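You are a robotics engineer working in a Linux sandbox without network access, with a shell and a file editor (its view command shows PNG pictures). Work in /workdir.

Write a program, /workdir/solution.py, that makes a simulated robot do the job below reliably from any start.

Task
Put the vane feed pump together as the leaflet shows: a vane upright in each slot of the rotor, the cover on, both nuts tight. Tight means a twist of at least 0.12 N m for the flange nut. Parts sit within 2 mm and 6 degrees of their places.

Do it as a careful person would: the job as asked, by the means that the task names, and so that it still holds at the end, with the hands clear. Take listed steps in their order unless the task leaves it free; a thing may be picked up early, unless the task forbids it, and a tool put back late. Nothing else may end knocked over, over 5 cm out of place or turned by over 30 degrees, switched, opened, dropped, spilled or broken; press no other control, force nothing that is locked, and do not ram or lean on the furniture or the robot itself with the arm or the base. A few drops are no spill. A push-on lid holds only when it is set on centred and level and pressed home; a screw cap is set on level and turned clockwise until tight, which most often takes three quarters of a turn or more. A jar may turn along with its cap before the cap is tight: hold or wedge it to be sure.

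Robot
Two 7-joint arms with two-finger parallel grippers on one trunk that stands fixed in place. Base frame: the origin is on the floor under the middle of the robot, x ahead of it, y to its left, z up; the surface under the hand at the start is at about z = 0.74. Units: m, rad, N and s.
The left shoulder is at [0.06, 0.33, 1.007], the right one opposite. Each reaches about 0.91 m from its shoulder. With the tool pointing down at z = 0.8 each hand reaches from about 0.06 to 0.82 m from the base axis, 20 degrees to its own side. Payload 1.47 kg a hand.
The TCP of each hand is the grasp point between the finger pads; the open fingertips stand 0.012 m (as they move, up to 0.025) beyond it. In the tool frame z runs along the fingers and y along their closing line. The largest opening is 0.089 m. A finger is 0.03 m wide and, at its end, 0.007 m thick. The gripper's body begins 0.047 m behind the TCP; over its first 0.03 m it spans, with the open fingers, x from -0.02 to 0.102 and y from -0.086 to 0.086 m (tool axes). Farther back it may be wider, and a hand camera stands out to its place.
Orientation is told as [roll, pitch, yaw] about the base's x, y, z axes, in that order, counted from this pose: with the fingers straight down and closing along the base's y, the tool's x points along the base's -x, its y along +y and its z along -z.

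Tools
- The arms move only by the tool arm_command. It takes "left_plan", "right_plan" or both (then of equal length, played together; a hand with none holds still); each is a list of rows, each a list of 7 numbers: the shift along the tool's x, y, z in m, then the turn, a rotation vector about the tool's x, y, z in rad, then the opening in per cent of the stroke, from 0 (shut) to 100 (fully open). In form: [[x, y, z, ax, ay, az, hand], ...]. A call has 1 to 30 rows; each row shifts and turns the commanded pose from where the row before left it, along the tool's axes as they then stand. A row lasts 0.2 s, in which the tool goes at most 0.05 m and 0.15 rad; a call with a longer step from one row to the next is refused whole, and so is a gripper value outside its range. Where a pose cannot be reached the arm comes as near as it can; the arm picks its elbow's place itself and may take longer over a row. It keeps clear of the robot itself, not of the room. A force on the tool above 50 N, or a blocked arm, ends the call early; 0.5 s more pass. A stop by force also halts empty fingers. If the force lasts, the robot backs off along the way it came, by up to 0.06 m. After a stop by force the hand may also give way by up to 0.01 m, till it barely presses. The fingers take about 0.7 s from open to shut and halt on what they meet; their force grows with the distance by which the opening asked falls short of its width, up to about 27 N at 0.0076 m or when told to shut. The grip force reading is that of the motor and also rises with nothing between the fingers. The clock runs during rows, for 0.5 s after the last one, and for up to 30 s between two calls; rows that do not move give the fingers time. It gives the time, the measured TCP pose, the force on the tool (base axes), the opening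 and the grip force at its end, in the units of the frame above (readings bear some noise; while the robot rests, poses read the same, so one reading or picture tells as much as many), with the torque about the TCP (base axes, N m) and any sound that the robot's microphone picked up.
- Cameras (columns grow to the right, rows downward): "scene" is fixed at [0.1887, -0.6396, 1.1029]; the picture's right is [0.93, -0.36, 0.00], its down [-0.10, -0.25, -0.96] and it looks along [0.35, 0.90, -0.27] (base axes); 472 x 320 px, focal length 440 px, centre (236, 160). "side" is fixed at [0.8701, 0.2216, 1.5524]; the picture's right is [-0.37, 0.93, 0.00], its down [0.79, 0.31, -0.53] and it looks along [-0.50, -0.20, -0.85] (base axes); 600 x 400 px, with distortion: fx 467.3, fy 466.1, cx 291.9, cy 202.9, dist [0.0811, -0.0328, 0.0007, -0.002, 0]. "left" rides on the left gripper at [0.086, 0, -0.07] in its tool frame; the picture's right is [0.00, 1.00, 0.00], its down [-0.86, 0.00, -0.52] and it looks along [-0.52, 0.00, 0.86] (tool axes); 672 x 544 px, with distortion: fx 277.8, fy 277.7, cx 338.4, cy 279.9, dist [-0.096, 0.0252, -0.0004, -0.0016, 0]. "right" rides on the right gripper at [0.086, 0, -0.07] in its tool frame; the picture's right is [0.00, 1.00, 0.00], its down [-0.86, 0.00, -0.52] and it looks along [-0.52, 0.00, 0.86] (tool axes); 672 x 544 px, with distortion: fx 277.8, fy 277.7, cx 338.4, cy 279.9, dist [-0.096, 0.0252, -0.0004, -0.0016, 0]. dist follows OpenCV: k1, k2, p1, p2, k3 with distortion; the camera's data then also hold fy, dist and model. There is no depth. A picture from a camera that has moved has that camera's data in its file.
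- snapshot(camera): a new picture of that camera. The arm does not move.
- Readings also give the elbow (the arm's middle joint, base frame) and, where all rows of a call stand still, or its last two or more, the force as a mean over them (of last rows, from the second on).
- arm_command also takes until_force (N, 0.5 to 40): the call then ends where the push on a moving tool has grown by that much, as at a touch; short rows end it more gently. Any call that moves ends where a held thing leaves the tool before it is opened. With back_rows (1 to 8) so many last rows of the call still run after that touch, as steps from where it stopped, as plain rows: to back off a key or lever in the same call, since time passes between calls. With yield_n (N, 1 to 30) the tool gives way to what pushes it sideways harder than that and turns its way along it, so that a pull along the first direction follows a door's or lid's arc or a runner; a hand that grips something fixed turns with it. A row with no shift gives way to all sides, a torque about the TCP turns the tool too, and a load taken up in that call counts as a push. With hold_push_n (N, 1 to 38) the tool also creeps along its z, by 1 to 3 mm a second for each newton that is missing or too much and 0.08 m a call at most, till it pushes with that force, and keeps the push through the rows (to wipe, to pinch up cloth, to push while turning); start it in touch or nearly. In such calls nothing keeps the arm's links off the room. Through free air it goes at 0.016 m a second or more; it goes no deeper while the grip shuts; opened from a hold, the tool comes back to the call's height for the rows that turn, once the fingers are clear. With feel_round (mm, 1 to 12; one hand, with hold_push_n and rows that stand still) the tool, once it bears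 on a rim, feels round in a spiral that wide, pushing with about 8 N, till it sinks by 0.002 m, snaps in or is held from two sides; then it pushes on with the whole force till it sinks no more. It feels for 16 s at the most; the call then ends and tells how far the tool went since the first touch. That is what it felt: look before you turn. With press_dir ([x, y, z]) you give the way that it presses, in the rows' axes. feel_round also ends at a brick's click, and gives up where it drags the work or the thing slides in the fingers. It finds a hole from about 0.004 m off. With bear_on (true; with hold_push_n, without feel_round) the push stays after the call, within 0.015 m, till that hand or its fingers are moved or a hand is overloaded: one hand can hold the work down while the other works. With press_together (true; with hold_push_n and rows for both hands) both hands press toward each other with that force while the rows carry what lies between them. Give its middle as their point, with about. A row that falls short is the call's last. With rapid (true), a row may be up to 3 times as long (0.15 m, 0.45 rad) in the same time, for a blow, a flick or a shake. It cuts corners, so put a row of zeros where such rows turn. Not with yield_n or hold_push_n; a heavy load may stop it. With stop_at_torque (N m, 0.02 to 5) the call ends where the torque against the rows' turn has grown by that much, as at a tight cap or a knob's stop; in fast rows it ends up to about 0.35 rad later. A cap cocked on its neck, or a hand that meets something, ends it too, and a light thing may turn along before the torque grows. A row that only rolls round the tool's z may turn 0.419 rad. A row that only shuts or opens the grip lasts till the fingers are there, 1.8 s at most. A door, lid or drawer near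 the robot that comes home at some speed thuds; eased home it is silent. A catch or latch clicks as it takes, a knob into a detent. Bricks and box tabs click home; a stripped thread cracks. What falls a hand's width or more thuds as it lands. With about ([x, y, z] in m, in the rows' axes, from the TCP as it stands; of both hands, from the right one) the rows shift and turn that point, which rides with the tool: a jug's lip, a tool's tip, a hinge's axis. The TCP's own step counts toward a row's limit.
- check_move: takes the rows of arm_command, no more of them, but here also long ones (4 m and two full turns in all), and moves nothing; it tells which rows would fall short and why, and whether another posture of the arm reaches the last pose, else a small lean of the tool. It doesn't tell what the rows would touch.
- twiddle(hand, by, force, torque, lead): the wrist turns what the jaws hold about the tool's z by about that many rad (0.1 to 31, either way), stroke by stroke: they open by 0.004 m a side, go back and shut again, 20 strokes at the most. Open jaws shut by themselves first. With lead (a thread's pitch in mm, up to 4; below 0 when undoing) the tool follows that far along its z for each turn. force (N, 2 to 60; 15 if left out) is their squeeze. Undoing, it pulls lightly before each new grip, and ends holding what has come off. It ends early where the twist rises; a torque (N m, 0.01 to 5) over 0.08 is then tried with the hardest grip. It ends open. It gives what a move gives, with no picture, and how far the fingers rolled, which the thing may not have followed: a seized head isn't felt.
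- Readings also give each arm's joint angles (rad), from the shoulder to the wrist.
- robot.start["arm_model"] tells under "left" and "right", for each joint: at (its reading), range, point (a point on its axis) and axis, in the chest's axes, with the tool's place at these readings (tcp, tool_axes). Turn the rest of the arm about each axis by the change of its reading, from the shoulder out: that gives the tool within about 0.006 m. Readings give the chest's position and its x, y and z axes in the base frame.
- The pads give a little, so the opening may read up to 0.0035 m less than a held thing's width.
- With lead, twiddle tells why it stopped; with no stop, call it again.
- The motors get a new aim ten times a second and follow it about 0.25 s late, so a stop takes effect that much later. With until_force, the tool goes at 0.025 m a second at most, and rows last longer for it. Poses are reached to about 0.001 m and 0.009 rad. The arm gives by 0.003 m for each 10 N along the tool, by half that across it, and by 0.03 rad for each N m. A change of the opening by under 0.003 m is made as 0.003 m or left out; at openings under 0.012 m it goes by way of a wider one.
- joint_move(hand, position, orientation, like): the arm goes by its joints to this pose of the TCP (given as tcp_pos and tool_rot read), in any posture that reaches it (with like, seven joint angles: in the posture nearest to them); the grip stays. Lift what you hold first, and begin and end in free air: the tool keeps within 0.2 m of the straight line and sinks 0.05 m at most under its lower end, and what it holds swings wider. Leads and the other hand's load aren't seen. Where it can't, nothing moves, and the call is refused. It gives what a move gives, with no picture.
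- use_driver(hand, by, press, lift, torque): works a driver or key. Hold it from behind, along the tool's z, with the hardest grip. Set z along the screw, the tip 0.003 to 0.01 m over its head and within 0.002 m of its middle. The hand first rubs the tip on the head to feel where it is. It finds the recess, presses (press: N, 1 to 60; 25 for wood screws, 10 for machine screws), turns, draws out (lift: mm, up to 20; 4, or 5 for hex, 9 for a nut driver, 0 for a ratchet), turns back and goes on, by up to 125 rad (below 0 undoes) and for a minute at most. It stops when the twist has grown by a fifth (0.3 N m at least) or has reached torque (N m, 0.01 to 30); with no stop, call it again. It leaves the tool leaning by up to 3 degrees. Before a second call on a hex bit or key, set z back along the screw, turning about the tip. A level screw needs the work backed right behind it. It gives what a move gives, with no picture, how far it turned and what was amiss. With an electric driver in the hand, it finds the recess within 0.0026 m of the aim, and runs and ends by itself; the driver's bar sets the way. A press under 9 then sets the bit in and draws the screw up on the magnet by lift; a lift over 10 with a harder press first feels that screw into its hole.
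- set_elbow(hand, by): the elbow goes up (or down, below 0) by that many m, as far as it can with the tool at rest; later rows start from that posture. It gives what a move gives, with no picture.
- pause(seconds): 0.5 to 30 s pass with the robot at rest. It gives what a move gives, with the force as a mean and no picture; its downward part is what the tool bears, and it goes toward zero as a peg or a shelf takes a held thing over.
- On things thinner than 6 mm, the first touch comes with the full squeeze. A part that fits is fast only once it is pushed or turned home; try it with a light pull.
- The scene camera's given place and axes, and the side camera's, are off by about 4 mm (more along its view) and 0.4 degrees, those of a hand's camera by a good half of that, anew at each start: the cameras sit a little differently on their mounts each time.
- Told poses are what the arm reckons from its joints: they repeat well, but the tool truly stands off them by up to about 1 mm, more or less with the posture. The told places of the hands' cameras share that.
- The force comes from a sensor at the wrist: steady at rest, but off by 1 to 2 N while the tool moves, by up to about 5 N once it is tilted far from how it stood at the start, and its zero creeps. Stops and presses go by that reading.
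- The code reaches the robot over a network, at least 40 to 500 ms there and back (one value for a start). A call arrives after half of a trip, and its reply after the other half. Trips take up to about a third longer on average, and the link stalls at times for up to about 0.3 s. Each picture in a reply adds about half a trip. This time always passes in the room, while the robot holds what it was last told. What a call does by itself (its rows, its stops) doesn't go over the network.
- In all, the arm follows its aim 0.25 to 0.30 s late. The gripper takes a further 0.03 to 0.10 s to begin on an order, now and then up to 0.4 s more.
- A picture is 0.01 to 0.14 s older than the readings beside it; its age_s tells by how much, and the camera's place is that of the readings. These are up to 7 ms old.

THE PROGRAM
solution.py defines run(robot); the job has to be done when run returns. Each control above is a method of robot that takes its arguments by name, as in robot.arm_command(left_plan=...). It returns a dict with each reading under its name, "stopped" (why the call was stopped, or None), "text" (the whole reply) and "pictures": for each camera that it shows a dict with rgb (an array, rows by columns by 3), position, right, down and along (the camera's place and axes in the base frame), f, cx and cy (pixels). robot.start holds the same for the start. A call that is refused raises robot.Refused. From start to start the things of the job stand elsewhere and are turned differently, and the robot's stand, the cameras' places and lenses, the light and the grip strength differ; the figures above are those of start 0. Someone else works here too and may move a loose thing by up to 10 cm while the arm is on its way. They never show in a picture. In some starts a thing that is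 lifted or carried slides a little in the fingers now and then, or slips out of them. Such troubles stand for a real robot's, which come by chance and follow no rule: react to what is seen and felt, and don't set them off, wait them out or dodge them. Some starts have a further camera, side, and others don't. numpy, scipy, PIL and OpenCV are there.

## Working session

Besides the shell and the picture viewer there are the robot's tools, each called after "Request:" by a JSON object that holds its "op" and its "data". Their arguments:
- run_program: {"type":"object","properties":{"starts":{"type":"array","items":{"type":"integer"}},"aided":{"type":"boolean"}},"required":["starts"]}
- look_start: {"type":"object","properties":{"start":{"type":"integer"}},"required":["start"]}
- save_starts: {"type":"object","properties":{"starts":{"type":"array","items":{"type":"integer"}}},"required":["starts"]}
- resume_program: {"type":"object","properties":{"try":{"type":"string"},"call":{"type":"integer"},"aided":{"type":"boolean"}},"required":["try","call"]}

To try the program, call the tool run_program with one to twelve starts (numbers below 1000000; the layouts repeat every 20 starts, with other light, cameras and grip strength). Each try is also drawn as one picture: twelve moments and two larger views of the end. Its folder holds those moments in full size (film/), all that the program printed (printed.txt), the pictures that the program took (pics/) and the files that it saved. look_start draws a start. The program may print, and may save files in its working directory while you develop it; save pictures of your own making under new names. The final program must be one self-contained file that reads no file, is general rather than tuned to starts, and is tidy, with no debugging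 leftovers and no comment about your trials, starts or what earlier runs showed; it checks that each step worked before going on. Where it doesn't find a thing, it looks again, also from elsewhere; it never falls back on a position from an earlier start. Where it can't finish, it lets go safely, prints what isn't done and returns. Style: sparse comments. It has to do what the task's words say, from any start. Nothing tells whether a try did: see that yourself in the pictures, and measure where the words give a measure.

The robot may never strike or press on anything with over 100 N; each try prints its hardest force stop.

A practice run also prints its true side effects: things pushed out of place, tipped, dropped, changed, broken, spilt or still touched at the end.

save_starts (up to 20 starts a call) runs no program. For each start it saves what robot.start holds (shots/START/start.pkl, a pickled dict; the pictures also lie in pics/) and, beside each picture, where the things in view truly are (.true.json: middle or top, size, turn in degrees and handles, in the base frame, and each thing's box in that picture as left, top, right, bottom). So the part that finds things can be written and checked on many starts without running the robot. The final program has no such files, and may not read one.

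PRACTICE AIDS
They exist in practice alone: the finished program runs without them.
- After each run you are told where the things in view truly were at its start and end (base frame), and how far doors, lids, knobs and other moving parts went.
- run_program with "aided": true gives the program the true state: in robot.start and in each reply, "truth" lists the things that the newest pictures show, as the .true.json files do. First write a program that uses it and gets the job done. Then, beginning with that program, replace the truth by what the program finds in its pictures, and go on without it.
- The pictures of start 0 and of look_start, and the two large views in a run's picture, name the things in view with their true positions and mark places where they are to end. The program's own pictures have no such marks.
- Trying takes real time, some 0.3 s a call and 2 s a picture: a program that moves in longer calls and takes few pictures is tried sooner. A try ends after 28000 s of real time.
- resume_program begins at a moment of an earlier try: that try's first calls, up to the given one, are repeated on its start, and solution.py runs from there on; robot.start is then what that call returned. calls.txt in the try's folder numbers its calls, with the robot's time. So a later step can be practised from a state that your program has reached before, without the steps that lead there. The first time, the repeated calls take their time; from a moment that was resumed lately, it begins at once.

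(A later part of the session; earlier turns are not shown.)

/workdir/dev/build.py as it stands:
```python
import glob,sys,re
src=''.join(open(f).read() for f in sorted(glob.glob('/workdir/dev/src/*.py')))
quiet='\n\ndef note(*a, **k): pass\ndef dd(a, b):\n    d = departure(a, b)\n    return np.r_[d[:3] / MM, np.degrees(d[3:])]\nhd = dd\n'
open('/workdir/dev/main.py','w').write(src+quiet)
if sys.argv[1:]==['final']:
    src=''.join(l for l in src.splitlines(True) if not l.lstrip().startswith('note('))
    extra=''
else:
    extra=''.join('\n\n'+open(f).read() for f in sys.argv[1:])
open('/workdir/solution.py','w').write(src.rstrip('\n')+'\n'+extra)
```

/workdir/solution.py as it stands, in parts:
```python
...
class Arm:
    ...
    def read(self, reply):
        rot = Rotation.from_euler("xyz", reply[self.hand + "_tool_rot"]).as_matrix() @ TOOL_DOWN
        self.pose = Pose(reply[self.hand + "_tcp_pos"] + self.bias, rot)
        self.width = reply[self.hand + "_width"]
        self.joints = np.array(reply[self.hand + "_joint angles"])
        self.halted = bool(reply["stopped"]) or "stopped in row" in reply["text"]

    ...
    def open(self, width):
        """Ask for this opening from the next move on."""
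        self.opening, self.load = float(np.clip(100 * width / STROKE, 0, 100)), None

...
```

```bash
cd /workdir/dev; cat src/60_plan.py
```

```text
# ---------------------------------------------------------------- grasps

def stance(part):
    """The frame that grips refer to: the part's own, squared up if it lies on its side."""
    pose = part.pose
    if not part.lying:
        return pose
    axis = unit(pose.rot[:, 2] * (1, 1, 0))
    across = np.cross(UP, axis)
    wide = part.shape is VANE and abs(pose.rot[2, 1]) > abs(pose.rot[2, 0])
    return Pose(pose.pos, np.c_[across, UP, axis] if wide else np.c_[-UP, across, axis])


class Grip:
    """A way to hold a part: the tool's pose in the part's frame, before (pose) and after (hold) it shuts.

    The hand comes from the z of facing, closes along its y and leans by pitch about that line.
    The given point of the part (along the axes of facing) lies at side across the pads and at depth from
    their tips, all in mm. A part that is met askew turns square to the pads.
    """

    def __init__(self, width, facing, point, side, depth, pitch=0.0, skew=0.0, cost=0.0):
        self.width, self.span, self.cost = width * MM, (width + 10 * abs(skew)) * MM, cost
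        rot = facing @ TOOL_DOWN @ turn(y=pitch)
        self.hold = Pose(facing @ point * MM - rot @ (side * MM, 0, fingertip(self.width) - depth * MM), rot)
        self.pose = Pose(rot=turn(*facing[:, 2] * skew)) @ self.hold


SKEWS = [(0, 0), (-0.24, 2.8), (0.24, 2.8)]


def grips_from_above(shape, pitches=(0.0,)):
    """Grips on the upper end of an upright part; each table lists choices with their costs."""
    spins = {RING: [(54, a, 0) for a in range(0, 360, 15)],
             ROTOR: [(38.6, a + b, 1.0 * (b > 0)) for a in range(0, 360, 90) for b in (0, 25, 45, 65)],
             VANE: [(6, 0, 0), (6, 180, 0), (11, 90, 3), (11, 270, 3)],
             COVER: [(22, a, 0) for a in range(0, 360, 60)],
             NUT: [(14, a, 0) for a in range(0, 360, 60)]}[shape]
    depths = {RING: [(7.5, 0), (5.5, 1)], ROTOR: [(7, 0), (5, 1)], VANE: [(7.5, 0), (6, 0.5), (4.5, 1.5)],
              COVER: [(11, 0), (8, 1)], NUT: [(7, 0), (5, 1.5)]}[shape]
    sides = {VANE: [(4, 0), (9, 0.3), (-4, 0.5), (-9, 0.8), (13, 2), (-13, 2.5)],
             NUT: [(0, 0), (7, 0.7), (-7, 1), (11, 2), (-11, 2.3), (13, 4), (-13, 4.3)]}.get(shape, [(0, 0)])
    if any(pitches):
        sides = [(0, 0), (10, 1), (-10, 1)]
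    top = (0, 0, {COVER: 28.3, NUT: 6}.get(shape, 9))
    choices = itertools.product(spins, depths, sides, SKEWS if shape is NUT else SKEWS[:1], pitches)
    return [Grip(width, turn(z=math.radians(spin)), top, side, depth, pitch, skew, a + b + c + d + 4 * abs(pitch))
            for (width, spin, a), (depth, b), (side, c), (skew, d), pitch in choices]


def facings(part, quarters):
    """Frames over an overturned part, the first with x toward its foot; each with the part's extent along its axes."""
    rot = stance(part).rot
    first = rot.T @ turn(z=math.atan2(-rot[1, 2], -rot[0, 2]))
    frames = [first @ turn(z=k * PI / 2) for k in quarters]
    return [(facing, np.ptp(part.shape.corners @ facing, axis=0) / MM) for facing in frames]


def grips_as_it_lies(part, quarters, sides):
    """Grips from above on an overturned part; each side tells where the part's outer end is."""
    return [Grip(width, facing, (0, 0, 0), side - np.sign(side) * length / 2, min(height / 2 - 1.3, 6), 0, skew, a + b)
            for facing, (length, width, height) in facings(part, quarters) for side, a in sides for skew, b in SKEWS]


def corner_grips(part):
    """Grips with the lowest corner of the leaning pads, for a part that lies in a gutter."""
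    choices = itertools.product(facings(part, range(4)), (-0.55, -0.3, 0.3, 0.55), (-3, 0, 3, 6), SKEWS)
    return [Grip(width, facing, (np.sign(pitch) * shift, 0, 1.2 - height / 2), -16 * np.sign(pitch), 0, pitch, skew,
                 4 + 0.3 * abs(shift - 5) + cost)
            for (facing, (_, width, height)), pitch, shift, (skew, cost) in choices]


@functools.lru_cache(None)
def hand_points(narrow, wide):
    """Points on the hand's outside while it opens from narrow to wide."""
    points = []
    for k, box in enumerate(hand_boxes(narrow, wide)):
        step, pad = (2.5 * MM, 0) if k < 4 else (7 * MM, 2 * MM)
        axes = [np.linspace(a - pad, b + pad, int((b - a) / step) + 2) for a, b in box.reshape(3, 2)]
        block = np.stack(np.meshgrid(*axes, indexing="ij"), -1)
        shell = np.ones(block.shape[:3], bool)
        shell[1:-1, 1:-1, 1:-1] = False
        points.append(block[shell])
    return np.vstack(points)


class Room:
    """How much room the hand has, from a height map grown sideways by several margins (mm)."""
    MARGINS = (1, 2, 3, 5)

    def __init__(self, heights):
        self.maps = [cv2.dilate(heights, cv2.getStructuringElement(cv2.MORPH_ELLIPSE, (2 * m + 1,) * 2))
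                     for m in self.MARGINS]

    def cost(self, tool, narrow, wide, rise=0.0):
        """The cost of having the hand here, and how far it has to stay above, up to rise."""
        points = tool @ hand_points(narrow, wide)
        cells = FINE.index(points)
        overlap = np.array([(heights[cells] - points[:, 2]).max() for heights in self.maps]) + 0.4 * MM
        lift = float(np.clip(overlap[0], 0, rise))
        return (np.inf, 6, 2.5, 1, 0)[int((overlap <= lift + 1e-4).sum())], lift


@dataclasses.dataclass
class Plan:
    """Take the part with this grip, coming with this opening, and let it go lift above the target.

    Once it is taken, held is the part's pose in the tool frame.
    """
    arm: Arm
    part: Body
    grip: Grip
    opening: float
    target: Pose = None
    lift: float = 0.0
    cost: float = np.inf
    held: Pose = None

    @property
    def tool(self):
        return stance(self.part) @ self.grip.pose

    def over(self, height):
        """The tool on its way to the grip, with the fingertips this high over the part."""
        part, tool = self.part, self.tool
        up = part.pose.rot[:, 2] if part.upright else UP
        return tool.moved(*up * (part.top - (tool @ (0, 0, fingertip(self.grip.width)))[2])).moved(z=height)


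def has_room(bench, plan):
    room = Room(bench.heights(but=plan.part))
    return plan.part in bench.loose and room.cost(plan.tool, plan.grip.width, plan.opening, MM)[0] < np.inf


def posture_cost(bench, arm, tool):
    """The effort of a pose and of the way to it, raised where a move has failed before."""
    history = sum((1 + (who is arm)) * (0.7 + 2 * (np.linalg.norm(old.rot - tool.rot) < 0.5))
                  for who, old in bench.mishaps if apart(old.pos, tool.pos) < 20 * MM)
    return history + max(arm.effort(tool), arm.effort(tool.moved(z=max(0.02, TRAVEL_Z - tool.pos[2]))))


def ways_to_take(bench, room, part, grips):
    frame = stance(part)
    for grip in grips:
        tool = frame @ grip.pose
        postures = [posture_cost(bench, arm, tool) if tool.tilt > 2.2 else np.inf for arm in bench.arms]
        if min(postures) < np.inf:
            crowding, opening = min((room.cost(tool, grip.width, grip.span + gap)[0] + cost, grip.span + gap)
                                    for gap, cost in ((8 * MM, 0), (5 * MM, 1.5)))
            for arm, posture in zip(bench.arms, postures):
                yield Plan(arm, part, grip, opening, cost=crowding + posture + grip.cost + 0.7 * arm.parked)


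def plan_move(bench, part, grips, targets, rise=0.0):
    """The best way to take a part to one of the target poses, or None."""
    room, best, least = Room(bench.heights(but=part)), None, np.inf
    for plan in sorted(ways_to_take(bench, room, part, grips), key=lambda plan: plan.cost):
        arm, grip = plan.arm, plan.grip
        if plan.cost >= least:
            break
        roll = arm.roll(plan.tool)
        for target in targets:
            tool = target @ grip.hold
            way = 0.1 * abs(arm.roll(tool) - roll) + 2 * apart(target.pos, part.pos)
            cost = plan.cost + posture_cost(bench, arm, tool) + way
            if cost < least:
                crowding, lift = room.cost(tool, grip.width, grip.width + 5 * MM, rise)
                if cost + crowding < least:
                    least = cost + crowding
                    best = dataclasses.replace(plan, target=target, lift=lift, cost=least)
    return best


def seats(bench, shape):
    """The free places of a kind of part in the pump, in each way round that it may take."""
    housing = bench.housing.pose
    middle = housing.along(z=STACK / 2 - BORE_DEPTH)
    if shape is RING:
        places = [middle]
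    elif shape is ROTOR:
        places = [middle.along(x=SHAFT_X)]
    elif shape is VANE:
        slots = [bench.fitted_part(ROTOR).pose.turned(z=k * PI / 2) for k in range(4)]
        places = [slot.along(x=(14.2 if slot.rot[:, 0] @ housing.rot[:, 0] > 0.7 else 14.7) * MM) for slot in slots]
    elif shape is COVER:
        places = [housing.along(z=COVER_GAP)]
    else:
        places = [housing.along(y=side * STUD_Y, z=NUT_SEAT) for side in (1, -1)]
    taken = [body.pos for body in bench.fitted if body.shape is shape]
    ways = {RING: 24, ROTOR: 4, VANE: 2, COVER: 2, NUT: 12}[shape]
    return [place.turned(z=2 * PI * k / ways) for place in places for k in range(ways)
            if all(apart(place.pos, pos) > 8 * MM for pos in taken)]


def perches(bench, shape):
    """Places to stand a small part on top of the pump, which is high enough for a level hand."""
    if shape is VANE:
        base, spots = bench.fitted_part(ROTOR).pose, [(13.3, 45 + 90 * k, 9) for k in range(4)]
    else:
        base, spots = bench.housing.pose.along(z=COVER_GAP), [(23.5, a, 14.3) for a in (-30, 0, 30, 150, 180, 210)]
    points = [base @ (turn(z=math.radians(a)) @ (r * MM, 0, z * MM)) for r, a, z in spots]
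    return [resting(shape, rot, point[:2], point[2]) for point in points for rot in spins(360, 10)
            if all(apart(point, body.pos) > 15 * MM for body in bench.loose if body.top > HOUSING_Z)]


def clearings(bench, part, rot):
    """The part, turned about the vertical from rot, at the most open places on the board."""
    space = ndimage.distance_transform_edt(np.abs(bench.heights(but=part) - BOARD_Z) < MM) * FINE.cell
    places = FINE.peaks(space, 25 * MM, min(part.shape.radius + 8 * MM, 0.9 * space.max()), 4)
    return [resting(part.shape, spin @ rot, xy, BOARD_Z) for xy in places for spin in spins(360, 30)]


def plan_fit(bench, part):
    if part.upright:
        rise = {ROTOR: 9 * MM, VANE: 10 * MM}.get(part.shape, 0.0)
        return plan_move(bench, part, grips_from_above(part.shape), seats(bench, part.shape), rise)


def plan_stand(bench, part):
    """Take a lying part so that one end sticks out beside the pads, and stand it on that end."""
    if part.lying and not part.leaning and part.shape in (VANE, NUT):
        sides = [(-22, 0), (-25, 0.5), (-27.5, 2)] if part.shape is VANE else [(-20.5, 0)]
        targets = perches(bench, part.shape)
        plans = [plan_move(bench, part, grips_as_it_lies(part, [0], sides), targets)]
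        if part.shape is VANE:
            plans.append(plan_move(bench, part, grips_as_it_lies(part, [2], sides), [t.turned(x=PI) for t in targets]))
        return cheapest(plans)


def plan_tip(bench, part):
    """Take a part that is on its head or its rim with a leaning hand, and put it down leaning the other way."""
    if part.upright or (part.lying and part.shape in (VANE, NUT)):
        return None
    plans = []
    for (facing, (_, width, _)), way in itertools.product(facings(part, (0, 2) if part.lying else range(4)), (1, -1)):
        grips = [Grip(width, facing, (0, 0, 0), -way * side, depth, 0.5 * way, cost=cost)
                 for side, depth, cost in ((0, 6, 0), (8, 0, 3))]
        rot = stance(part).rot @ turn(*facing[:, 1] * -1.12 * way)
        plans.append(plan_move(bench, part, grips, clearings(bench, part, rot), 10 * MM))
    return cheapest(plans)


def plan_shift(bench, part):
    """Take a part out of a tight spot in whatever way it can be held, and put it in the open."""
    if not part.upright:
        grips = grips_as_it_lies(part, range(4), [(0, 0), (18, 1), (-18, 1), (22, 3), (-22, 3)]) + corner_grips(part)
        return plan_move(bench, part, grips, clearings(bench, part, stance(part).rot), 2 * MM)
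    grips = grips_from_above(part.shape) + grips_from_above(part.shape, (-0.55, -0.3, 0.3, 0.55))
    return plan_move(bench, part, grips, clearings(bench, part, np.eye(3)), 4 * MM)


def cheapest(plans):
    return min(filter(None, plans), key=lambda plan: plan.cost, default=None)
```

```bash
cd /workdir/dev; cat src/70_work.py; cat x_log.py x_run.py x_t.py; cat ed.py
```

```text
# ---------------------------------------------------------------- the job

STEPS = [RING, ROTOR, VANE, VANE, VANE, VANE, COVER, NUT, NUT]
# How high over its seat a part first meets the pump, and under which height it has found its way in.
ENTRY = {RING: 8 * MM, ROTOR: 18 * MM, VANE: 18 * MM, COVER: 26 * MM, NUT: 16 * MM}
INSIDE = {RING: 2.5 * MM, ROTOR: 11.5 * MM, VANE: 13 * MM, COVER: 2.5 * MM, NUT: 13 * MM}
# The opening with which the fingertips press on a fitted part, and the height of that face over its origin.
PRESS = {RING: (43 * MM, 9 * MM), ROTOR: (20 * MM, 9 * MM), VANE: (0.0, 9 * MM), COVER: (0.0, 36.5 * MM),
         NUT: (10 * MM, 6 * MM)}
FLUSH = 2 * MM


class Fitter:
    def __init__(self, robot):
        self.robot, self.bench = robot, Bench(robot)
        self.plan, self.tight = None, 0

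    def look_for(self, plan):
        """Forget where the part was, and look for it from two sides of where the hand is."""
        bench, arm = self.bench, plan.arm
        bench.loose.remove(plan.part)
        spot = arm.pose @ (0, 0, fingertip(arm.width))
        if arm.aim.tilt < 2:
            arm.turn_down()
        yaw = arm.bearing(spot) + arm.side * float(np.clip(arm.joints[6] + PI, 1.2, 2 * PI - 1.2))
        bench.review([bench.look_from(arm, (spot - turn(z=a) @ (0.03, 0, 0))[:2], HOUSING_Z + 0.11, a)
                      for a in (yaw - 0.7, yaw + 0.7)])

    def approach(self, plan):
        """Bring the open hand over the part, measuring it on the way; True if the plan still holds."""
        bench, arm, part = self.bench, plan.arm, plan.part
        bench.use(arm)
        arm.open(STROKE)
        above = arm.upright((*part.pos[:2], max(TRAVEL_Z, part.top + 0.07)), arm.roll(plan.tool))
        arm.travel(min((above.along(x=-x * MM) for x in (50, 25, 0)), key=lambda pose: arm.effort(pose) == np.inf))
        views = [arm.look()]
        if not bench.locate(part, views):
            return False
        bench.review(views)
        if not has_room(bench, plan):
            return False
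        arm.open(plan.opening)
        if not arm.travel(plan.over(26 * MM)):
            bench.mishaps.append((arm, plan.tool))
            return False
        return bench.locate(part, views + [arm.look()]) and has_room(bench, plan)

    def take(self, plan):
        """Pick the part up; True if it is in the hand."""
        arm, grip = plan.arm, plan.grip
        if not self.approach(plan):
            return False
        tool = plan.tool
        if arm.move(plan.over(8 * MM), step=0.01, rest=1, until_force=8):
            arm.creep(tool, force=4)
        note("  at part", dd(tool, arm.pose), arm.halted)
        if np.linalg.norm(arm.pose.pos - tool.pos) < (1.8 * MM if arm.halted else 3 * MM):
            arm.grip(0)
            note("  gripped", arm.width / MM, grip.width / MM, arm.force)
            if arm.holds(grip.width):
                plan.held, arm.load = grip.hold.inv().moved(*(tool.inv() @ arm.pose).pos * (-1, 0, -1)), grip.width
                arm.rise(ahead=max(self.bench.housing.pos[0] - 0.12 - plan.part.pos[0], 0))
                return True
            arm.grip(plan.opening)
        self.bench.mishaps.append((arm, tool))
        arm.rise()
        return False

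    def set_down(self, plan):
        """Lower the part on its target till it touches, and let it go."""
        arm, tool = plan.arm, plan.target @ plan.held.inv()
        arm.travel(tool.moved(z=plan.lift + 15 * MM))
        if arm.creep(tool.moved(z=plan.lift + 3 * MM), force=4):
            arm.creep(tool.moved(z=plan.lift - 3 * MM), force=3, step=MM)
        note("  set down", dd(tool, arm.pose), arm.halted, arm.force, arm.width / MM)
        arm.grip(arm.width + 5 * MM)
        arm.rise()

    def shift(self, plan):
        self.set_down(plan)
        self.look_for(plan)

    def put_back(self, plan):
        """Give the plan up, and set the part down in the open."""
        def cost(place):
            tool = place @ plan.held.inv()
            return plan.arm.effort(tool) + room.cost(tool, plan.grip.width, plan.opening, 5 * MM)[0]

        bench, part = self.bench, plan.part
        note("  PUT BACK")
        bench.mishaps.append((plan.arm, plan.target @ plan.held.inv()))
        if plan.arm.aim.tilt < 2:
            plan.arm.turn_down()
        room = Room(bench.heights(but=part))
        places = clearings(bench, part, np.eye(3) if part.upright else stance(part).rot)
        plan.target, plan.lift = min(places, key=cost), 0.0
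        self.shift(plan)

    def stand(self, plan):
        part = plan.part
        if not plan.arm.turn_level(plan.target @ plan.held.inv()):
            return self.put_back(plan)
        self.set_down(plan)
        part.pose = plan.target if plan.target.tilt < 2 else plan.target.turned(x=PI)
        part.floor = (part.pose @ part.shape.corners)[:, 2].min()
        plan.arm.turn_down()

    def sight(self, plan):
        """From one picture, measure the part in the hand; returns the target as this arm sees it."""
        bench, shape = self.bench, plan.part.shape
        view = plan.arm.look()
        part = find_in_hand(shape, plan.held, view, bench.fixed)
        plan.held = view.tool.inv() @ part.pose
        if shape is NUT:
            return plan.target
        change = bench.seen_change(bench.housing, Pose(), view, part, STANDING)
        if shape is VANE:
            change = bench.seen_change(bench.fitted_part(ROTOR), change, view, part, IN_SEAT)
        return change @ plan.target

    def enter(self, plan):
        """Lower the part from over its seat till it is well in; returns the seat as seen, or None."""
        arm, shape = plan.arm, plan.part.shape
        entry, bottom = ENTRY[shape], plan.lift or -1.5 * MM
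        for attempt in range(4):
            target = self.sight(plan)
            tool = target @ plan.held.inv()
            arm.descend(tool.moved(z=bottom), entry + 2 * MM - bottom)
            note("  down", dd(tool, arm.pose), arm.halted, arm.force, arm.width / MM)
            if attempt and arm.pose.pos[2] - tool.pos[2] > INSIDE[shape]:
                arm.feel()
                note("  felt", dd(tool, arm.pose))
            if arm.pose.pos[2] - tool.pos[2] < INSIDE[shape]:
                if shape is VANE:
                    inward = unit((self.bench.fitted_part(ROTOR).pos - plan.target.pos) * (1, 1, 0))
                    arm.creep(arm.aim.moved(*inward * 1.4 * MM), step=0.7 * MM)
                return target
            arm.move(Pose((*arm.aim.pos[:2], tool.pos[2] + entry + 10 * MM), arm.aim.rot), step=5 * MM, rest=2)
        return None

    def insert(self, plan):
        """Bring the part into its seat, let it slide home, press on it and see that it sits."""
        bench, arm, shape = self.bench, plan.arm, plan.part.shape
        target = None
        if arm.travel(plan.target.moved(z=ENTRY[shape] + 10 * MM) @ plan.held.inv()):
            try:
                target = self.enter(plan)
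            except Slip:
                note("  SLIP over the seat")
                target = plan.target
        if target is None:
            return self.put_back(plan)
        arm.grip(arm.width + 5 * MM)
        arm.move(arm.aim.moved(z=22 * MM), step=8 * MM)
        height = self.press(arm, shape, target)
        if shape is not NUT and FLUSH < height < 5 * MM:
            height = self.press(arm, shape, target, force=20)
        arm.rise()
        part = Body(shape, plan.target.moved(z=height if shape is NUT else 0))
        if not (-FLUSH < height < (INSIDE[NUT] if shape is NUT else FLUSH) and self.shows(arm, part)):
            note("  NOT SEATED")
            return self.look_for(plan)
        bench.loose.remove(plan.part)
        bench.fitted.append(part)

    def press(self, arm, shape, seat, force=8):
        """Press on a fitted part with the fingertips; returns how high over its seat it stands."""
        opening, face = PRESS[shape]
        tool = Pose(seat @ (0, 0, face + fingertip(opening)), turn(*swing(arm.aim.rot[:, 2], -UP)) @ arm.aim.rot)
        arm.open(opening)
        arm.move(Pose((*tool.pos[:2], arm.aim.pos[2]), tool.rot))
        if arm.aim.pos[2] < tool.pos[2] + 5 * MM or arm.creep(tool.moved(z=3 * MM), force):
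            arm.creep(tool.moved(z=-0.75 * force * MM), force, step=1.5 * MM)
        note("  pressed", (arm.pose.pos[2] - tool.pos[2]) / MM, arm.halted, arm.force, arm.width / MM)
        return arm.pose.pos[2] - tool.pos[2]

    def shows(self, arm, part):
        """Whether the part is to be seen in its seat, from where the hand is or from another side."""
        arm.open(STROKE)
        first = arm.roll(arm.aim)
        for roll in (first, first + math.copysign(1.2, PI - first)):
            arm.travel(arm.upright((*part.pos[:2], TRAVEL_Z + 10 * MM), roll).along(x=-25 * MM))
            view = arm.look()
            seen = refine(part.shape, part.pose, [view], self.bench.fixed, KNOWN)
            bronze = sample(view.colours, view.project(seen.pose @ [(0, 0, 9 * MM)]))[0, BRONZE]
            note("  check", dd(part.pose, seen.pose), seen.support, bronze)
            if seen.support > 0.42 and (part.shape is not VANE or bronze > 0.5):
                return True
        return False

    def choose(self, shape):
        """The next move toward having a part of this kind in the pump: its plan, and what to do once it is taken."""
        bench = self.bench
        parts = bench.find(shape)
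        if not parts:
            raise Trouble(f"no {NAMES[shape]} is to be found")
        neighbours = [b for b in bench.loose if any(0 < apart(b.pos, p.pos) < b.shape.radius + 0.06 for p in parts)]
        for planner, action, movable in ((plan_fit, self.insert, parts), (plan_stand, self.stand, parts),
                                         (plan_tip, self.shift, parts), (plan_shift, self.shift, parts),
                                         (plan_shift, self.shift, neighbours)):
            plan = cheapest(planner(bench, part) for part in movable)
            if plan:
                note(NAMES[plan.part.shape].upper(), planner.__name__, plan.arm.hand, plan.part.pos / MM, "tilt", round(math.degrees(plan.part.pose.tilt)), "cost", plan.cost, "grip", plan.grip.cost, "lift", plan.lift / MM)
                return plan, action
        raise Trouble(f"the {NAMES[shape]} cannot be gripped where it lies")

    def fit(self, shape):
        """Get one more part of this kind into the pump."""
        before = len(self.bench.fitted)
        for _ in range(20):
            self.plan, action = self.choose(shape)
            try:
                if self.take(self.plan):
                    action(self.plan)
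            except Slip:
                note("  SLIP", self.plan.arm.pose.pos / MM)
                self.look_for(self.plan)
            if len(self.bench.fitted) > before:
                return
        raise Trouble(f"the {NAMES[shape]} does not go in")

    def tighten(self, nut):
        """Run the nut down; True if it came tight and is felt to sit on the cover."""
        bench = self.bench
        seat = Pose((*nut.pos[:2], HOUSING_Z + NUT_SEAT))
        tools = [(arm, arm.upright(seat @ (0, 0, 1.2 * MM + fingertip(14 * MM)), PI)) for arm in bench.arms]
        arm, tool = min(tools, key=lambda choice: posture_cost(bench, *choice) + 0.7 * choice[0].parked)
        height, stop = max(nut.pos[2] - seat.pos[2], 0), ""
        note("TIGHTEN", arm.hand, height / MM)
        bench.use(arm)
        arm.open(23 * MM)
        if not (arm.travel(tool.moved(z=height + 20 * MM)) and arm.descend(tool.moved(z=height), 7 * MM)):
            bench.mishaps.append((arm, tool))
            return False
        for _ in range(10):
            stop = arm.twiddle(np.clip((height + 0.6 * MM) / PITCH * 2 * PI, 3, 16))
            height = max(arm.pose.pos[2] - tool.pos[2], 0)
            note("  height", dd(tool, arm.pose))
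            if stop:
                break
            arm.move(Pose(tool.moved(z=height).pos, turn(*swing(arm.aim.rot[:, 2], -UP)) @ arm.aim.rot))
        if height > 1.5 * FLUSH:
            arm.twiddle(-PI)
            arm.grip(23 * MM)
        arm.move(arm.aim.moved(z=16 * MM), step=8 * MM)
        height = self.press(arm, NUT, seat)
        nut.pose = seat.moved(z=height)
        arm.rise()
        return "torque" in stop and height < FLUSH

    def assemble(self):
        if self.bench.board is None:
            self.bench.explore()
        for shape in STEPS[len(self.bench.fitted):]:
            self.fit(shape)
        # Twice round, since drawing the second nut down can ease the first.
        for _ in range(2):
            self.tight = sum(any(self.tighten(nut) for _ in range(3)) for nut in self.bench.fitted[-2:])
        if self.tight < 2:
            raise Trouble("a flange nut does not come tight")

    def undone(self):
        parts = [f"fit a {NAMES[shape]}" for shape in STEPS[len(self.bench.fitted):]]
        return ", ".join(parts + ["tighten a flange nut"] * (2 - self.tight))

    def withdraw(self):
        """Put down what is still held, and take both hands away."""
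        with contextlib.suppress(Slip, self.robot.Refused):
            if self.plan and self.plan.arm.load:
                self.put_back(self.plan)
        for arm in self.bench.arms:
            with contextlib.suppress(Slip, self.robot.Refused):
                arm.park()


def run(robot):
    fitter = Fitter(robot)
    try:
        fitter.assemble()
        print("The pump is assembled and both nuts are tight.")
    except Exception as reason:
        print(f"Stopped: {reason}. Not done: {fitter.undone()}.")
    fitter.withdraw()
import pickle, time
LOG = []
NOTES = []
def note(*a, end='\n'):
    with np.printoptions(precision=2, suppress=True, linewidth=200):
        NOTES.append(' '.join(str(np.round(x, 2) if isinstance(x, (np.ndarray, float)) else x) for x in a) + end)
def dd(a, b):
    d = departure(a, b)
    return np.r_[d[:3] / MM, np.degrees(d[3:])]
def hd(a, b):
    return np.r_[(b.pos - a.pos) / MM, np.degrees(rotvec(b.rot @ a.rot.T))]
def look(self, tag=''):
    picture = self.robot.snapshot(camera=self.hand)["pictures"][self.hand]
    meta = {k: v for k, v in picture.items() if k != 'rgb'}
    LOG.append(dict(tag=tag, hand=self.hand, pos=self.pose.pos, rot=self.pose.rot, width=self.width, joints=self.joints, meta=meta,
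                    bias=self.bias, mount=(self.mount.pos, self.mount.rot), wood=self.wood,
                    png=cv2.imencode('.png', np.ascontiguousarray(picture['rgb']))[1].tobytes()))
    note(f'[v{len(LOG) - 1}]', end='')
    return View(picture, self)
Arm.look = look
FITS = []
_refine = refine
SHAPES = dict(RING=RING, ROTOR=ROTOR, VANE=VANE, COVER=COVER, NUT=NUT, HOUSING=HOUSING, PLATE=PLATE, BOARD=BOARD)
def _name(shape): return next(k for k, v in SHAPES.items() if v is shape)
def refine(shape, start, views, others=(), *a, **k):
    body = _refine(shape, start, views, others, *a, **k)
    FITS.append(dict(at=len(LOG) - 1, shape=_name(shape), start=(start.pos, start.rot), pose=(body.pose.pos, body.pose.rot), support=body.support,
                     bias=views[-1].arm.bias, n=len(views), others=[(_name(o.shape), o.pose.pos, o.pose.rot) for o in others], a=a, k=k))
    return body
def dump(name='views.pkl'):
    pickle.dump(LOG, open(name, 'wb'))
    pickle.dump(FITS, open('fits.pkl', 'wb'))


class Counted:
    def __init__(self, robot, calls=0):
        self._robot, self.calls, self.Refused, self.start, self.last = robot, calls, robot.Refused, robot.start, {}
    def __getattr__(self, name):
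        def call(**k):
            self.calls += 1
            self.last = getattr(self._robot, name)(**k)
            odd = {q: v for q, v in self.last.items() if v and not q.startswith(('left', 'right', 'chest', 'clock', 'text', 'pictures', 'truth', 'fingers rolled', 'strokes')) and 'as much as was asked' not in str(v)}
            if odd and name != 'twiddle': note(f'  !{self.calls}', name, odd)
            return self.last
        return call

def _pack(o):
    if isinstance(o, Shape): return ('#shape', _name(o))
    if isinstance(o, Counted): return ('#robot',)
    if isinstance(o, (Pose, Body, Arm, Bench, Fitter, Plan, Grip)): return ('#obj', type(o).__name__, id(o), {k: _pack(v) for k, v in vars(o).items()})
    if isinstance(o, list): return [_pack(v) for v in o]
    if isinstance(o, tuple): return ('#tuple', [_pack(v) for v in o])
    return o

def _unpack(o, robot, memo):
    if isinstance(o, list): return [_unpack(v, robot, memo) for v in o]
    if isinstance(o, tuple) and o and isinstance(o[0], str) and o[0][0] == '#':
        if o[0] == '#shape': return SHAPES[o[1]]
        if o[0] == '#robot': return robot
        if o[0] == '#tuple': return tuple(_unpack(o[1], robot, memo))
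        if o[2] not in memo:
            memo[o[2]] = x = object.__new__(globals()[o[1]])
            vars(x).update({k: _unpack(v, robot, memo) for k, v in o[3].items()})
        return memo[o[2]]
    return o

CHECKS = {}
def checkpoint(fitter, *more):
    CHECKS[fitter.robot.calls] = __import__('zlib').compress(pickle.dumps(_pack([fitter, *more])))
    note(f'<{fitter.robot.calls}>', end='')

def restore(robot, run, call):
    import glob, zlib
    c = pickle.load(open(sorted(glob.glob(f'/workdir/runs/{run}*/checks.pkl'))[0], 'rb'))[call]
    return _unpack(pickle.loads(zlib.decompress(c)), Counted(robot, call) if robot else None, {})

_dump = dump
def dump():
    _dump()
    pickle.dump(CHECKS, open('checks.pkl', 'wb'))
    open('log.txt', 'w').write(''.join(NOTES))

def _wrap(name):
    inner = getattr(Fitter, name)
    def outer(self, *a):
        checkpoint(self, name, *a)
        return inner(self, *a)
    setattr(Fitter, name, outer)
for _n in ('choose', 'take', 'insert', 'tighten', 'stand', 'shift', 'look_for'):
    _wrap(_n)
def run(robot):
    import traceback
    fitter = Fitter(Counted(robot))
    try:
        fitter.assemble()
        print('DONE', fitter.robot.calls)
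    except Exception as e:
        note(traceback.format_exc())
        print('TROUBLE', repr(e), fitter.undone())
    try:
        fitter.withdraw()
    except Exception as e:
        note(traceback.format_exc())
        print('WITHDRAW', repr(e))
    text = ''.join(NOTES)
    print({w: text.count(w) for w in ('SLIP', 'DROP', 'not there', 'gone', 'plan_stand', 'plan_shift', 'plan_tip', 'felt', 'PUT BACK', 'NOT SEATED', 'straighten', 'REFUSED', 'TRAVEL') if w in text})
    dump()
def run(robot):
    import traceback
    fitter, name, plan = restore(robot, '015_start37', 222)
    robot = fitter.robot
    inner = Arm.grip
    def grip(self, width):
        self.look()
        for w in ((20, 17, 14, 11, 8, 0) if width == 0 else (width / MM,)):
            inner(self, w * MM)
            note('w', w, self.width / MM, self.force, self.pose.pos / MM, robot.last[self.hand + '_finger_force'], robot.last[self.hand + '_moment'])
            self.look()
    Arm.grip = grip
    note(plan.tool.pos / MM, plan.tool.rot, plan.opening / MM, dd(plan.tool, plan.part.pose))
    try:
        fitter.take(plan)
    except Exception as e:
        note(traceback.format_exc())
    finally:
        dump()
import glob
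def _file(a):
    hits=[f for f in sorted(glob.glob('/workdir/dev/src/*.py')) if a in open(f).read()]
    if len(hits)!=1 or open(hits[0]).read().count(a)!=1:
        print('EDIT FAILED',len(hits),repr(a[:90])); return None
    return hits[0]
def sub(a, b):
    path=_file(a)
    if path: s=open(path).read(); open(path,'w').write(s.replace(a,b))
def between(a, b, new):
    path=_file(a)
    if path:
        s=open(path).read(); i=s.index(a)
        if b and b not in s[i+1:]: return print('EDIT FAILED end',repr(b))
        j=s.index(b,i+1) if b else len(s)
        open(path,'w').write(s[:i]+new+s[j:])
```

```bash
cd /workdir/dev; python3 build.py x_log.py x_run.py; python3 -c "import ast;ast.parse(open('/workdir/solution.py').read())"; cat lg
```

```text
#!/usr/bin/env python3
import sys,glob,re
s=open(sorted(glob.glob(f'/workdir/runs/{sys.argv[1]}*'))[0]+'/log.txt').read()
s=re.sub(r' *!\d+ arm_command \{("(left|right) joints allow|.stopped.: "stopped in row \d+ \(\w+ hand\): the force on the tool changed)[^\n]*\n','',s)
s=re.sub(' +',' ',s).replace('[ ','[').replace(' ]',']')
L=s.splitlines()
if len(sys.argv)>3:
    a=next(i for i,l in enumerate(L) if sys.argv[2] in l); L=L[a:a+int(sys.argv[3])]
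elif len(sys.argv)>2: L=[l for l in L if re.search(sys.argv[2],l)]
print('\n'.join(l[:230] for l in L))
```

Request:
{"op": "run_program", "data": {"starts": [37,32,35]}}

```text
start 37: the program ran to its end; ended at 396 s after 248 calls; force stops 0; side effects: none; picture: runs/017_start37/film.png
truly, at the start (base frame, m): liner ring middle [0.489, 0.217, 0.761], turned -136.0 degrees; slotted rotor middle [0.402, 0.234, 0.761], turned 95.0 degrees; bronze vane middle [0.631, 0.028, 0.749], turned 36.0 degrees; bronze vane middle [0.381, 0.118, 0.749], turned -121.0 degrees; bronze vane middle [0.528, -0.119, 0.761], turned 72.0 degrees; bronze vane middle [0.57, -0.131, 0.761], turned -161.0 degrees; feed pump cover middle [0.407, 0.018, 0.77], turned 65.0 degrees; flange nut middle [0.385, -0.119, 0.748], turned 76.0 degrees; flange nut middle [0.445, -0.15, 0.748], turned 88.0 degrees; brown carton left bottom flap middle [0.425, -0.245, 0.748], turned to 0.0 degrees (shut 90.0, open 0.0); brown carton left wall middle [0.51, -0.245, 0.748], turned to 2.0 degrees (shut 90.0, open 0.0); brown carton front bottom flap middle [0.421, -0.275, 0.742], turned to 0.0 degrees (shut 90.0, open 0.0); brown carton middle [0.51, -0.275, 0.742], turned -90.0 degrees; brown carton left top flap middle [0.595, -0.245, 0.748], turned to 0.0 degrees (shut 90.0, open 0.0); brown carton front top flap middle [0.599, -0.275, 0.742], turned to 0.0 degrees (shut 90.0, open 0.0); brown carton back bottom flap middle [0.421, -0.425, 0.751], turned to 0.0 degrees (shut 90.0, open 0.0)
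truly, at the end (base frame, m): liner ring middle [0.545, 0.075, 0.811], turned -172.0 degrees; slotted rotor middle [0.547, 0.075, 0.811], turned 90.0 degrees; bronze vane middle [0.562, 0.075, 0.811], turned 0.0 degrees; bronze vane middle [0.548, 0.089, 0.811], turned -89.0 degrees; bronze vane middle [0.547, 0.061, 0.811], turned 90.0 degrees; bronze vane middle [0.533, 0.075, 0.811], turned -180.0 degrees; feed pump cover middle [0.545, 0.074, 0.83], turned 90.0 degrees; flange nut middle [0.545, 0.118, 0.835], turned -60.0 degrees; flange nut middle [0.445, -0.15, 0.748], turned 88.0 degrees; brown carton back bottom flap middle [0.421, -0.425, 0.751], turned to 0.0 degrees (shut 90.0, open 0.0); brown carton front bottom flap middle [0.421, -0.275, 0.742], turned to 0.0 degrees (shut 90.0, open 0.0); brown carton left bottom flap middle [0.425, -0.245, 0.748], turned to 0.0 degrees (shut 90.0, open 0.0); folded grey t-shirt middle [0.523, 0.451, 0.769], turned -89.0 degrees; brown carton back wall middle [0.51, -0.425, 0.751], turned to 178.0 degrees (shut 90.0, open 0.0); brown carton middle [0.51, -0.275, 0.742], turned -90.0 degrees; brown carton left wall middle [0.51, -0.245, 0.748], turned to 2.0 degrees (shut 90.0, open 0.0)
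truly, parts that move: brown carton left bottom flap turns from 90 (shut) to 0 (open) degrees: 0 at the start, 0 to 0 on the way, 0 at the end; brown carton left wall turns from 90 (shut) to 0 (open) degrees: 2 at the start, 2 to 2 on the way, 2 at the end; brown carton front bottom flap turns from 90 (shut) to 0 (open) degrees: 0 at the start, 0 to 0 on the way, 0 at the end; brown carton left top flap turns from 90 (shut) to 0 (open) degrees: 0 at the start, 0 to 0 on the way, 0 at the end; brown carton front top flap turns from 90 (shut) to 0 (open) degrees: 0 at the start, 0 to 0 on the way, 0 at the end; brown carton back bottom flap turns from 90 (shut) to 0 (open) degrees: 0 at the start, 0 to 0 on the way, 0 at the end; brown carton back wall turns from 90 (shut) to 0 (open) degrees: 178 at the start, 178 to 178 on the way, 178 at the end; brown carton right bottom flap turns from 90 (shut) to 0 (open) degrees: -0 at the start, -0 to -0 on the way, -0 at the end
TROUBLE Trouble('the flange nut cannot be gripped where it lies') fit a flange nut, tighten a flange nut, tighten a flange nut
{'plan_stand': 1, 'straighten': 1, 'REFUSED': 1}

start 32: the program ran to its end; ended at 589 s after 277 calls; force stops 0; side effects: none; picture: runs/017_start32/film.png
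truly, at the start (base frame, m): liner ring middle [0.586, 0.17, 0.756], turned 25.0 degrees; slotted rotor middle [0.334, 0.107, 0.755], turned -163.0 degrees; bronze vane middle [0.444, 0.191, 0.761], turned 161.0 degrees; bronze vane middle [0.379, 0.094, 0.761], turned -133.0 degrees; bronze vane middle [0.354, -0.076, 0.761], turned -151.0 degrees; bronze vane middle [0.415, -0.205, 0.743], turned -17.0 degrees; feed pump cover middle [0.528, -0.176, 0.77], turned 178.0 degrees; flange nut middle [0.38, 0.182, 0.758], turned -167.0 degrees; flange nut middle [0.409, 0.102, 0.758], turned 72.0 degrees; brown carton left wall middle [0.46, -0.295, 0.748], turned to 2.0 degrees (shut 90.0, open 0.0); brown carton left bottom flap middle [0.375, -0.295, 0.748], turned to 0.0 degrees (shut 90.0, open 0.0); brown carton middle [0.46, -0.325, 0.742], turned -90.0 degrees; brown carton left top flap middle [0.545, -0.295, 0.748], turned to 0.0 degrees (shut 90.0, open 0.0); brown carton front bottom flap middle [0.371, -0.325, 0.742], turned to 0.0 degrees (shut 90.0, open 0.0); feed pump housing middle [0.495, 0.025, 0.795], turned -90.0 degrees; brown carton front top flap middle [0.549, -0.325, 0.742], turned to 0.0 degrees (shut 90.0, open 0.0)
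truly, at the end (base frame, m): liner ring middle [0.495, 0.025, 0.811], turned -31.0 degrees; slotted rotor middle [0.497, 0.025, 0.811], turned 179.0 degrees; bronze vane middle [0.483, 0.025, 0.811], turned -178.0 degrees; bronze vane middle [0.512, 0.025, 0.811], turned 179.0 degrees; bronze vane middle [0.497, 0.011, 0.811], turned -91.0 degrees; bronze vane middle [0.497, 0.04, 0.811], turned 89.0 degrees; feed pump cover middle [0.5, -0.212, 0.759], turned 139.0 degrees; flange nut middle [0.38, 0.182, 0.758], turned -167.0 degrees; flange nut middle [0.409, 0.102, 0.758], turned 72.0 degrees; brown carton left bottom flap middle [0.375, -0.295, 0.748], turned to 0.0 degrees (shut 90.0, open 0.0); brown carton front bottom flap middle [0.371, -0.325, 0.742], turned to 0.0 degrees (shut 90.0, open 0.0); folded grey t-shirt middle [0.473, 0.401, 0.769], turned -89.0 degrees; brown carton back bottom flap middle [0.371, -0.475, 0.751], turned to 0.0 degrees (shut 90.0, open 0.0); brown carton left wall middle [0.46, -0.295, 0.748], turned to 2.0 degrees (shut 90.0, open 0.0); brown carton middle [0.46, -0.325, 0.742], turned -90.0 degrees; folded grey t-shirt middle [0.491, 0.406, 0.749], turned -91.0 degrees
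truly, parts that move: brown carton left wall turns from 90 (shut) to 0 (open) degrees: 2 at the start, 2 to 2 on the way, 2 at the end; brown carton left bottom flap turns from 90 (shut) to 0 (open) degrees: 0 at the start, 0 to 0 on the way, 0 at the end; brown carton left top flap turns from 90 (shut) to 0 (open) degrees: 0 at the start, 0 to 0 on the way, -0 at the end; brown carton front bottom flap turns from 90 (shut) to 0 (open) degrees: 0 at the start, 0 to 0 on the way, 0 at the end; brown carton front top flap turns from 90 (shut) to 0 (open) degrees: 0 at the start, 0 to 0 on the way, 0 at the end; brown carton back bottom flap turns from 90 (shut) to 0 (open) degrees: 0 at the start, 0 to 0 on the way, 0 at the end; brown carton back wall turns from 90 (shut) to 0 (open) degrees: 178 at the start, 178 to 178 on the way, 178 at the end
TROUBLE Trouble('no cover is to be found') fit a cover, fit a flange nut, fit a flange nut, tighten a flange nut, tighten a flange nut
{'SLIP': 1, 'plan_stand': 1, 'plan_shift': 1, 'straighten': 2}

start 35: the program ran to its end; ended at 245 s after 150 calls; force stops 0; side effects: none; picture: runs/017_start35/film.png
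truly, at the start (base frame, m): liner ring middle [0.517, 0.104, 0.761], turned -32.0 degrees; slotted rotor middle [0.43, 0.101, 0.761], turned 83.0 degrees; bronze vane middle [0.281, 0.051, 0.749], turned -31.0 degrees; bronze vane middle [0.529, -0.03, 0.749], turned -173.0 degrees; bronze vane middle [0.284, 0.167, 0.743], turned 64.0 degrees; bronze vane middle [0.347, -0.123, 0.761], turned 68.0 degrees; feed pump cover middle [0.438, -0.174, 0.77], turned 28.0 degrees; flange nut middle [0.328, -0.074, 0.758], turned 28.0 degrees; flange nut middle [0.368, 0.139, 0.758], turned 41.0 degrees; feed pump housing middle [0.445, -0.025, 0.795], turned -90.0 degrees; folded grey t-shirt middle [0.423, 0.351, 0.769], turned -89.0 degrees; short job board middle [0.41, -0.025, 0.746], turned -90.0 degrees; folded grey t-shirt middle [0.441, 0.356, 0.749], turned -91.0 degrees; brown carton left wall middle [0.41, -0.345, 0.748], turned to 2.0 degrees (shut 90.0, open 0.0); brown carton left top flap middle [0.495, -0.345, 0.748], turned to 0.0 degrees (shut 90.0, open 0.0); brown carton left bottom flap middle [0.325, -0.345, 0.748], turned to 0.0 degrees (shut 90.0, open 0.0)
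truly, at the end (base frame, m): liner ring middle [0.446, -0.025, 0.811], turned -50.0 degrees; slotted rotor middle [0.447, -0.025, 0.811], turned 1.0 degrees; bronze vane middle [0.433, -0.025, 0.811], turned 2.0 degrees; bronze vane middle [0.461, -0.025, 0.811], turned -179.0 degrees; bronze vane middle [0.284, 0.167, 0.743], turned 64.0 degrees; bronze vane middle [0.447, -0.039, 0.811], turned 92.0 degrees; feed pump cover middle [0.438, -0.174, 0.77], turned 28.0 degrees; flange nut middle [0.328, -0.074, 0.758], turned 28.0 degrees; flange nut middle [0.368, 0.139, 0.758], turned 41.0 degrees; folded grey t-shirt middle [0.423, 0.351, 0.769], turned -89.0 degrees; brown carton left bottom flap middle [0.325, -0.345, 0.748], turned to 0.0 degrees (shut 90.0, open 0.0); brown carton front bottom flap middle [0.321, -0.375, 0.742], turned to 0.0 degrees (shut 90.0, open 0.0); brown carton left wall middle [0.41, -0.345, 0.748], turned to 2.0 degrees (shut 90.0, open 0.0); folded grey t-shirt middle [0.441, 0.356, 0.749], turned -91.0 degrees; brown carton middle [0.41, -0.375, 0.742], turned -90.0 degrees; brown carton back bottom flap middle [0.321, -0.525, 0.751], turned to 0.0 degrees (shut 90.0, open 0.0)
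truly, parts that move: brown carton left wall turns from 90 (shut) to 0 (open) degrees: 2 at the start, 2 to 2 on the way, 2 at the end; brown carton left top flap turns from 90 (shut) to 0 (open) degrees: 0 at the start, 0 to 0 on the way, 0 at the end; brown carton left bottom flap turns from 90 (shut) to 0 (open) degrees: 0 at the start, 0 to 0 on the way, 0 at the end; brown carton front bottom flap turns from 90 (shut) to 0 (open) degrees: 0 at the start, 0 to 0 on the way, 0 at the end; brown carton front top flap turns from 90 (shut) to 0 (open) degrees: 0 at the start, 0 to 0 on the way, 0 at the end; brown carton back bottom flap turns from 90 (shut) to 0 (open) degrees: 0 at the start, 0 to 0 on the way, 0 at the end
TROUBLE Trouble('the vane cannot be gripped where it lies') fit a vane, fit a cover, fit a flange nut, fit a flange nut, tighten a flange nut, tighten a flange nut
{'plan_shift': 1, 'straighten': 1}
```

```bash
cd /workdir/dev; ./lg 017_start37 | tail -42 | cut -c1-200
```

```text
 at part [-0.38 1.3 -0.56 -0.26 0.13 -0.02] False
 gripped 22.1 22.0 [0.2 -0.2 0.1]
<188>[v37] in hand [0.39 -0.08 -0.98 0.32 0.34 -0.01] 0.76
 seen [0.32 -0.19 -0.02 0.02 -0. 0.18] 0.69
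 down [0.24 0.56 0.39 -0.21 0.33 0.] False [-0.5 -0.1 0.2] 22.1
 pressed -0.23 True [-0.5 -0.2 0.8] 0.0
[v38] check [-0.1 0.82 -1.15 0. -0.05 0.2] 0.75 0.6168145
<200>FLANGE NUT plan_stand left [385.67 -118.09 748.5] tilt 94 cost 1.15 grip 0 lift 0.0
<200>[v39] locate [-0.28 -0.16 0.64 0.69 -0. 0.05] 0.58
[v40] locate [0.01 0.49 0.12 -0.83 -0. -0.06] 0.69
 at part [-0.14 -0.58 -2.02 0.4 -0. -0.18] False
 gripped 13.9 17.8 [0.2 -0.7 0.2]
<210> REFUSED left [0.54 0.16 0.02 1.81 0. 1.17 0.] [0.25 1. 0.8 2. -2.3 1.95 2.5] it found no way there; nothing moved
 repose left [0.54 0.16 0.02 1.8 0. 1.17 0.] False
 repose left [-0.16 0.54 1.26 2.34 -1.98 1.84 2.42] False
 set down [1.39 0.08 0.09 -0.2 0.01 0.] True [1.3 0.3 -1.1] 13.9
 repose left [0.52 0.17 0.04 1.8 -0.01 1.18 0.01] False
<224>FLANGE NUT plan_fit left [524.75 63.73 832.3] tilt 0 cost 3.37 grip 2.0 lift 0.0
<224>[v41] locate [1.08 0.16 0.86 0. 0. -1.88] 0.9
[v42] locate [0.05 -0.16 -0.3 0. 0. 0.22] 0.87
 at part [-0.59 0.24 0. 0.11 -0.11 0.32] False
 gripped 13.9 14.0 [0.2 -0.9 -0.1]
<233>[v43] in hand [0.06 0.07 0.34 -0.01 0.5 -0.15] 0.71
 down [0.39 -0.03 -7.53 -0.01 0.1 0.06] True [0.6 -1.1 0.3] 13.9
 pressed 7.47 True [0.4 -1.2 0.5] 9.9
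[v44] check [0.57 0.04 -0.01 0.63 0.44 0.22] 0.72 0.0
<247>Traceback (most recent call last):
 File "solution.py", line 1747, in run
 fitter.assemble()
 ~~~~~~~~~~~~~~~^^
 File "solution.py", line 1620, in assemble
 self.fit(shape)
 ~~~~~~~~^^^^^^^
 File "solution.py", line 1576, in fit
 self.plan, action = self.choose(shape)
 ~~~~~~~~~~~^^^^^^^
 File "solution.py", line 1737, in outer
 return inner(self, *a)
 File "solution.py", line 1570, in choose
 raise Trouble(f"the {NAMES[shape]} cannot be gripped where it lies")
<run_path>.Trouble: the flange nut cannot be gripped where it lies
```

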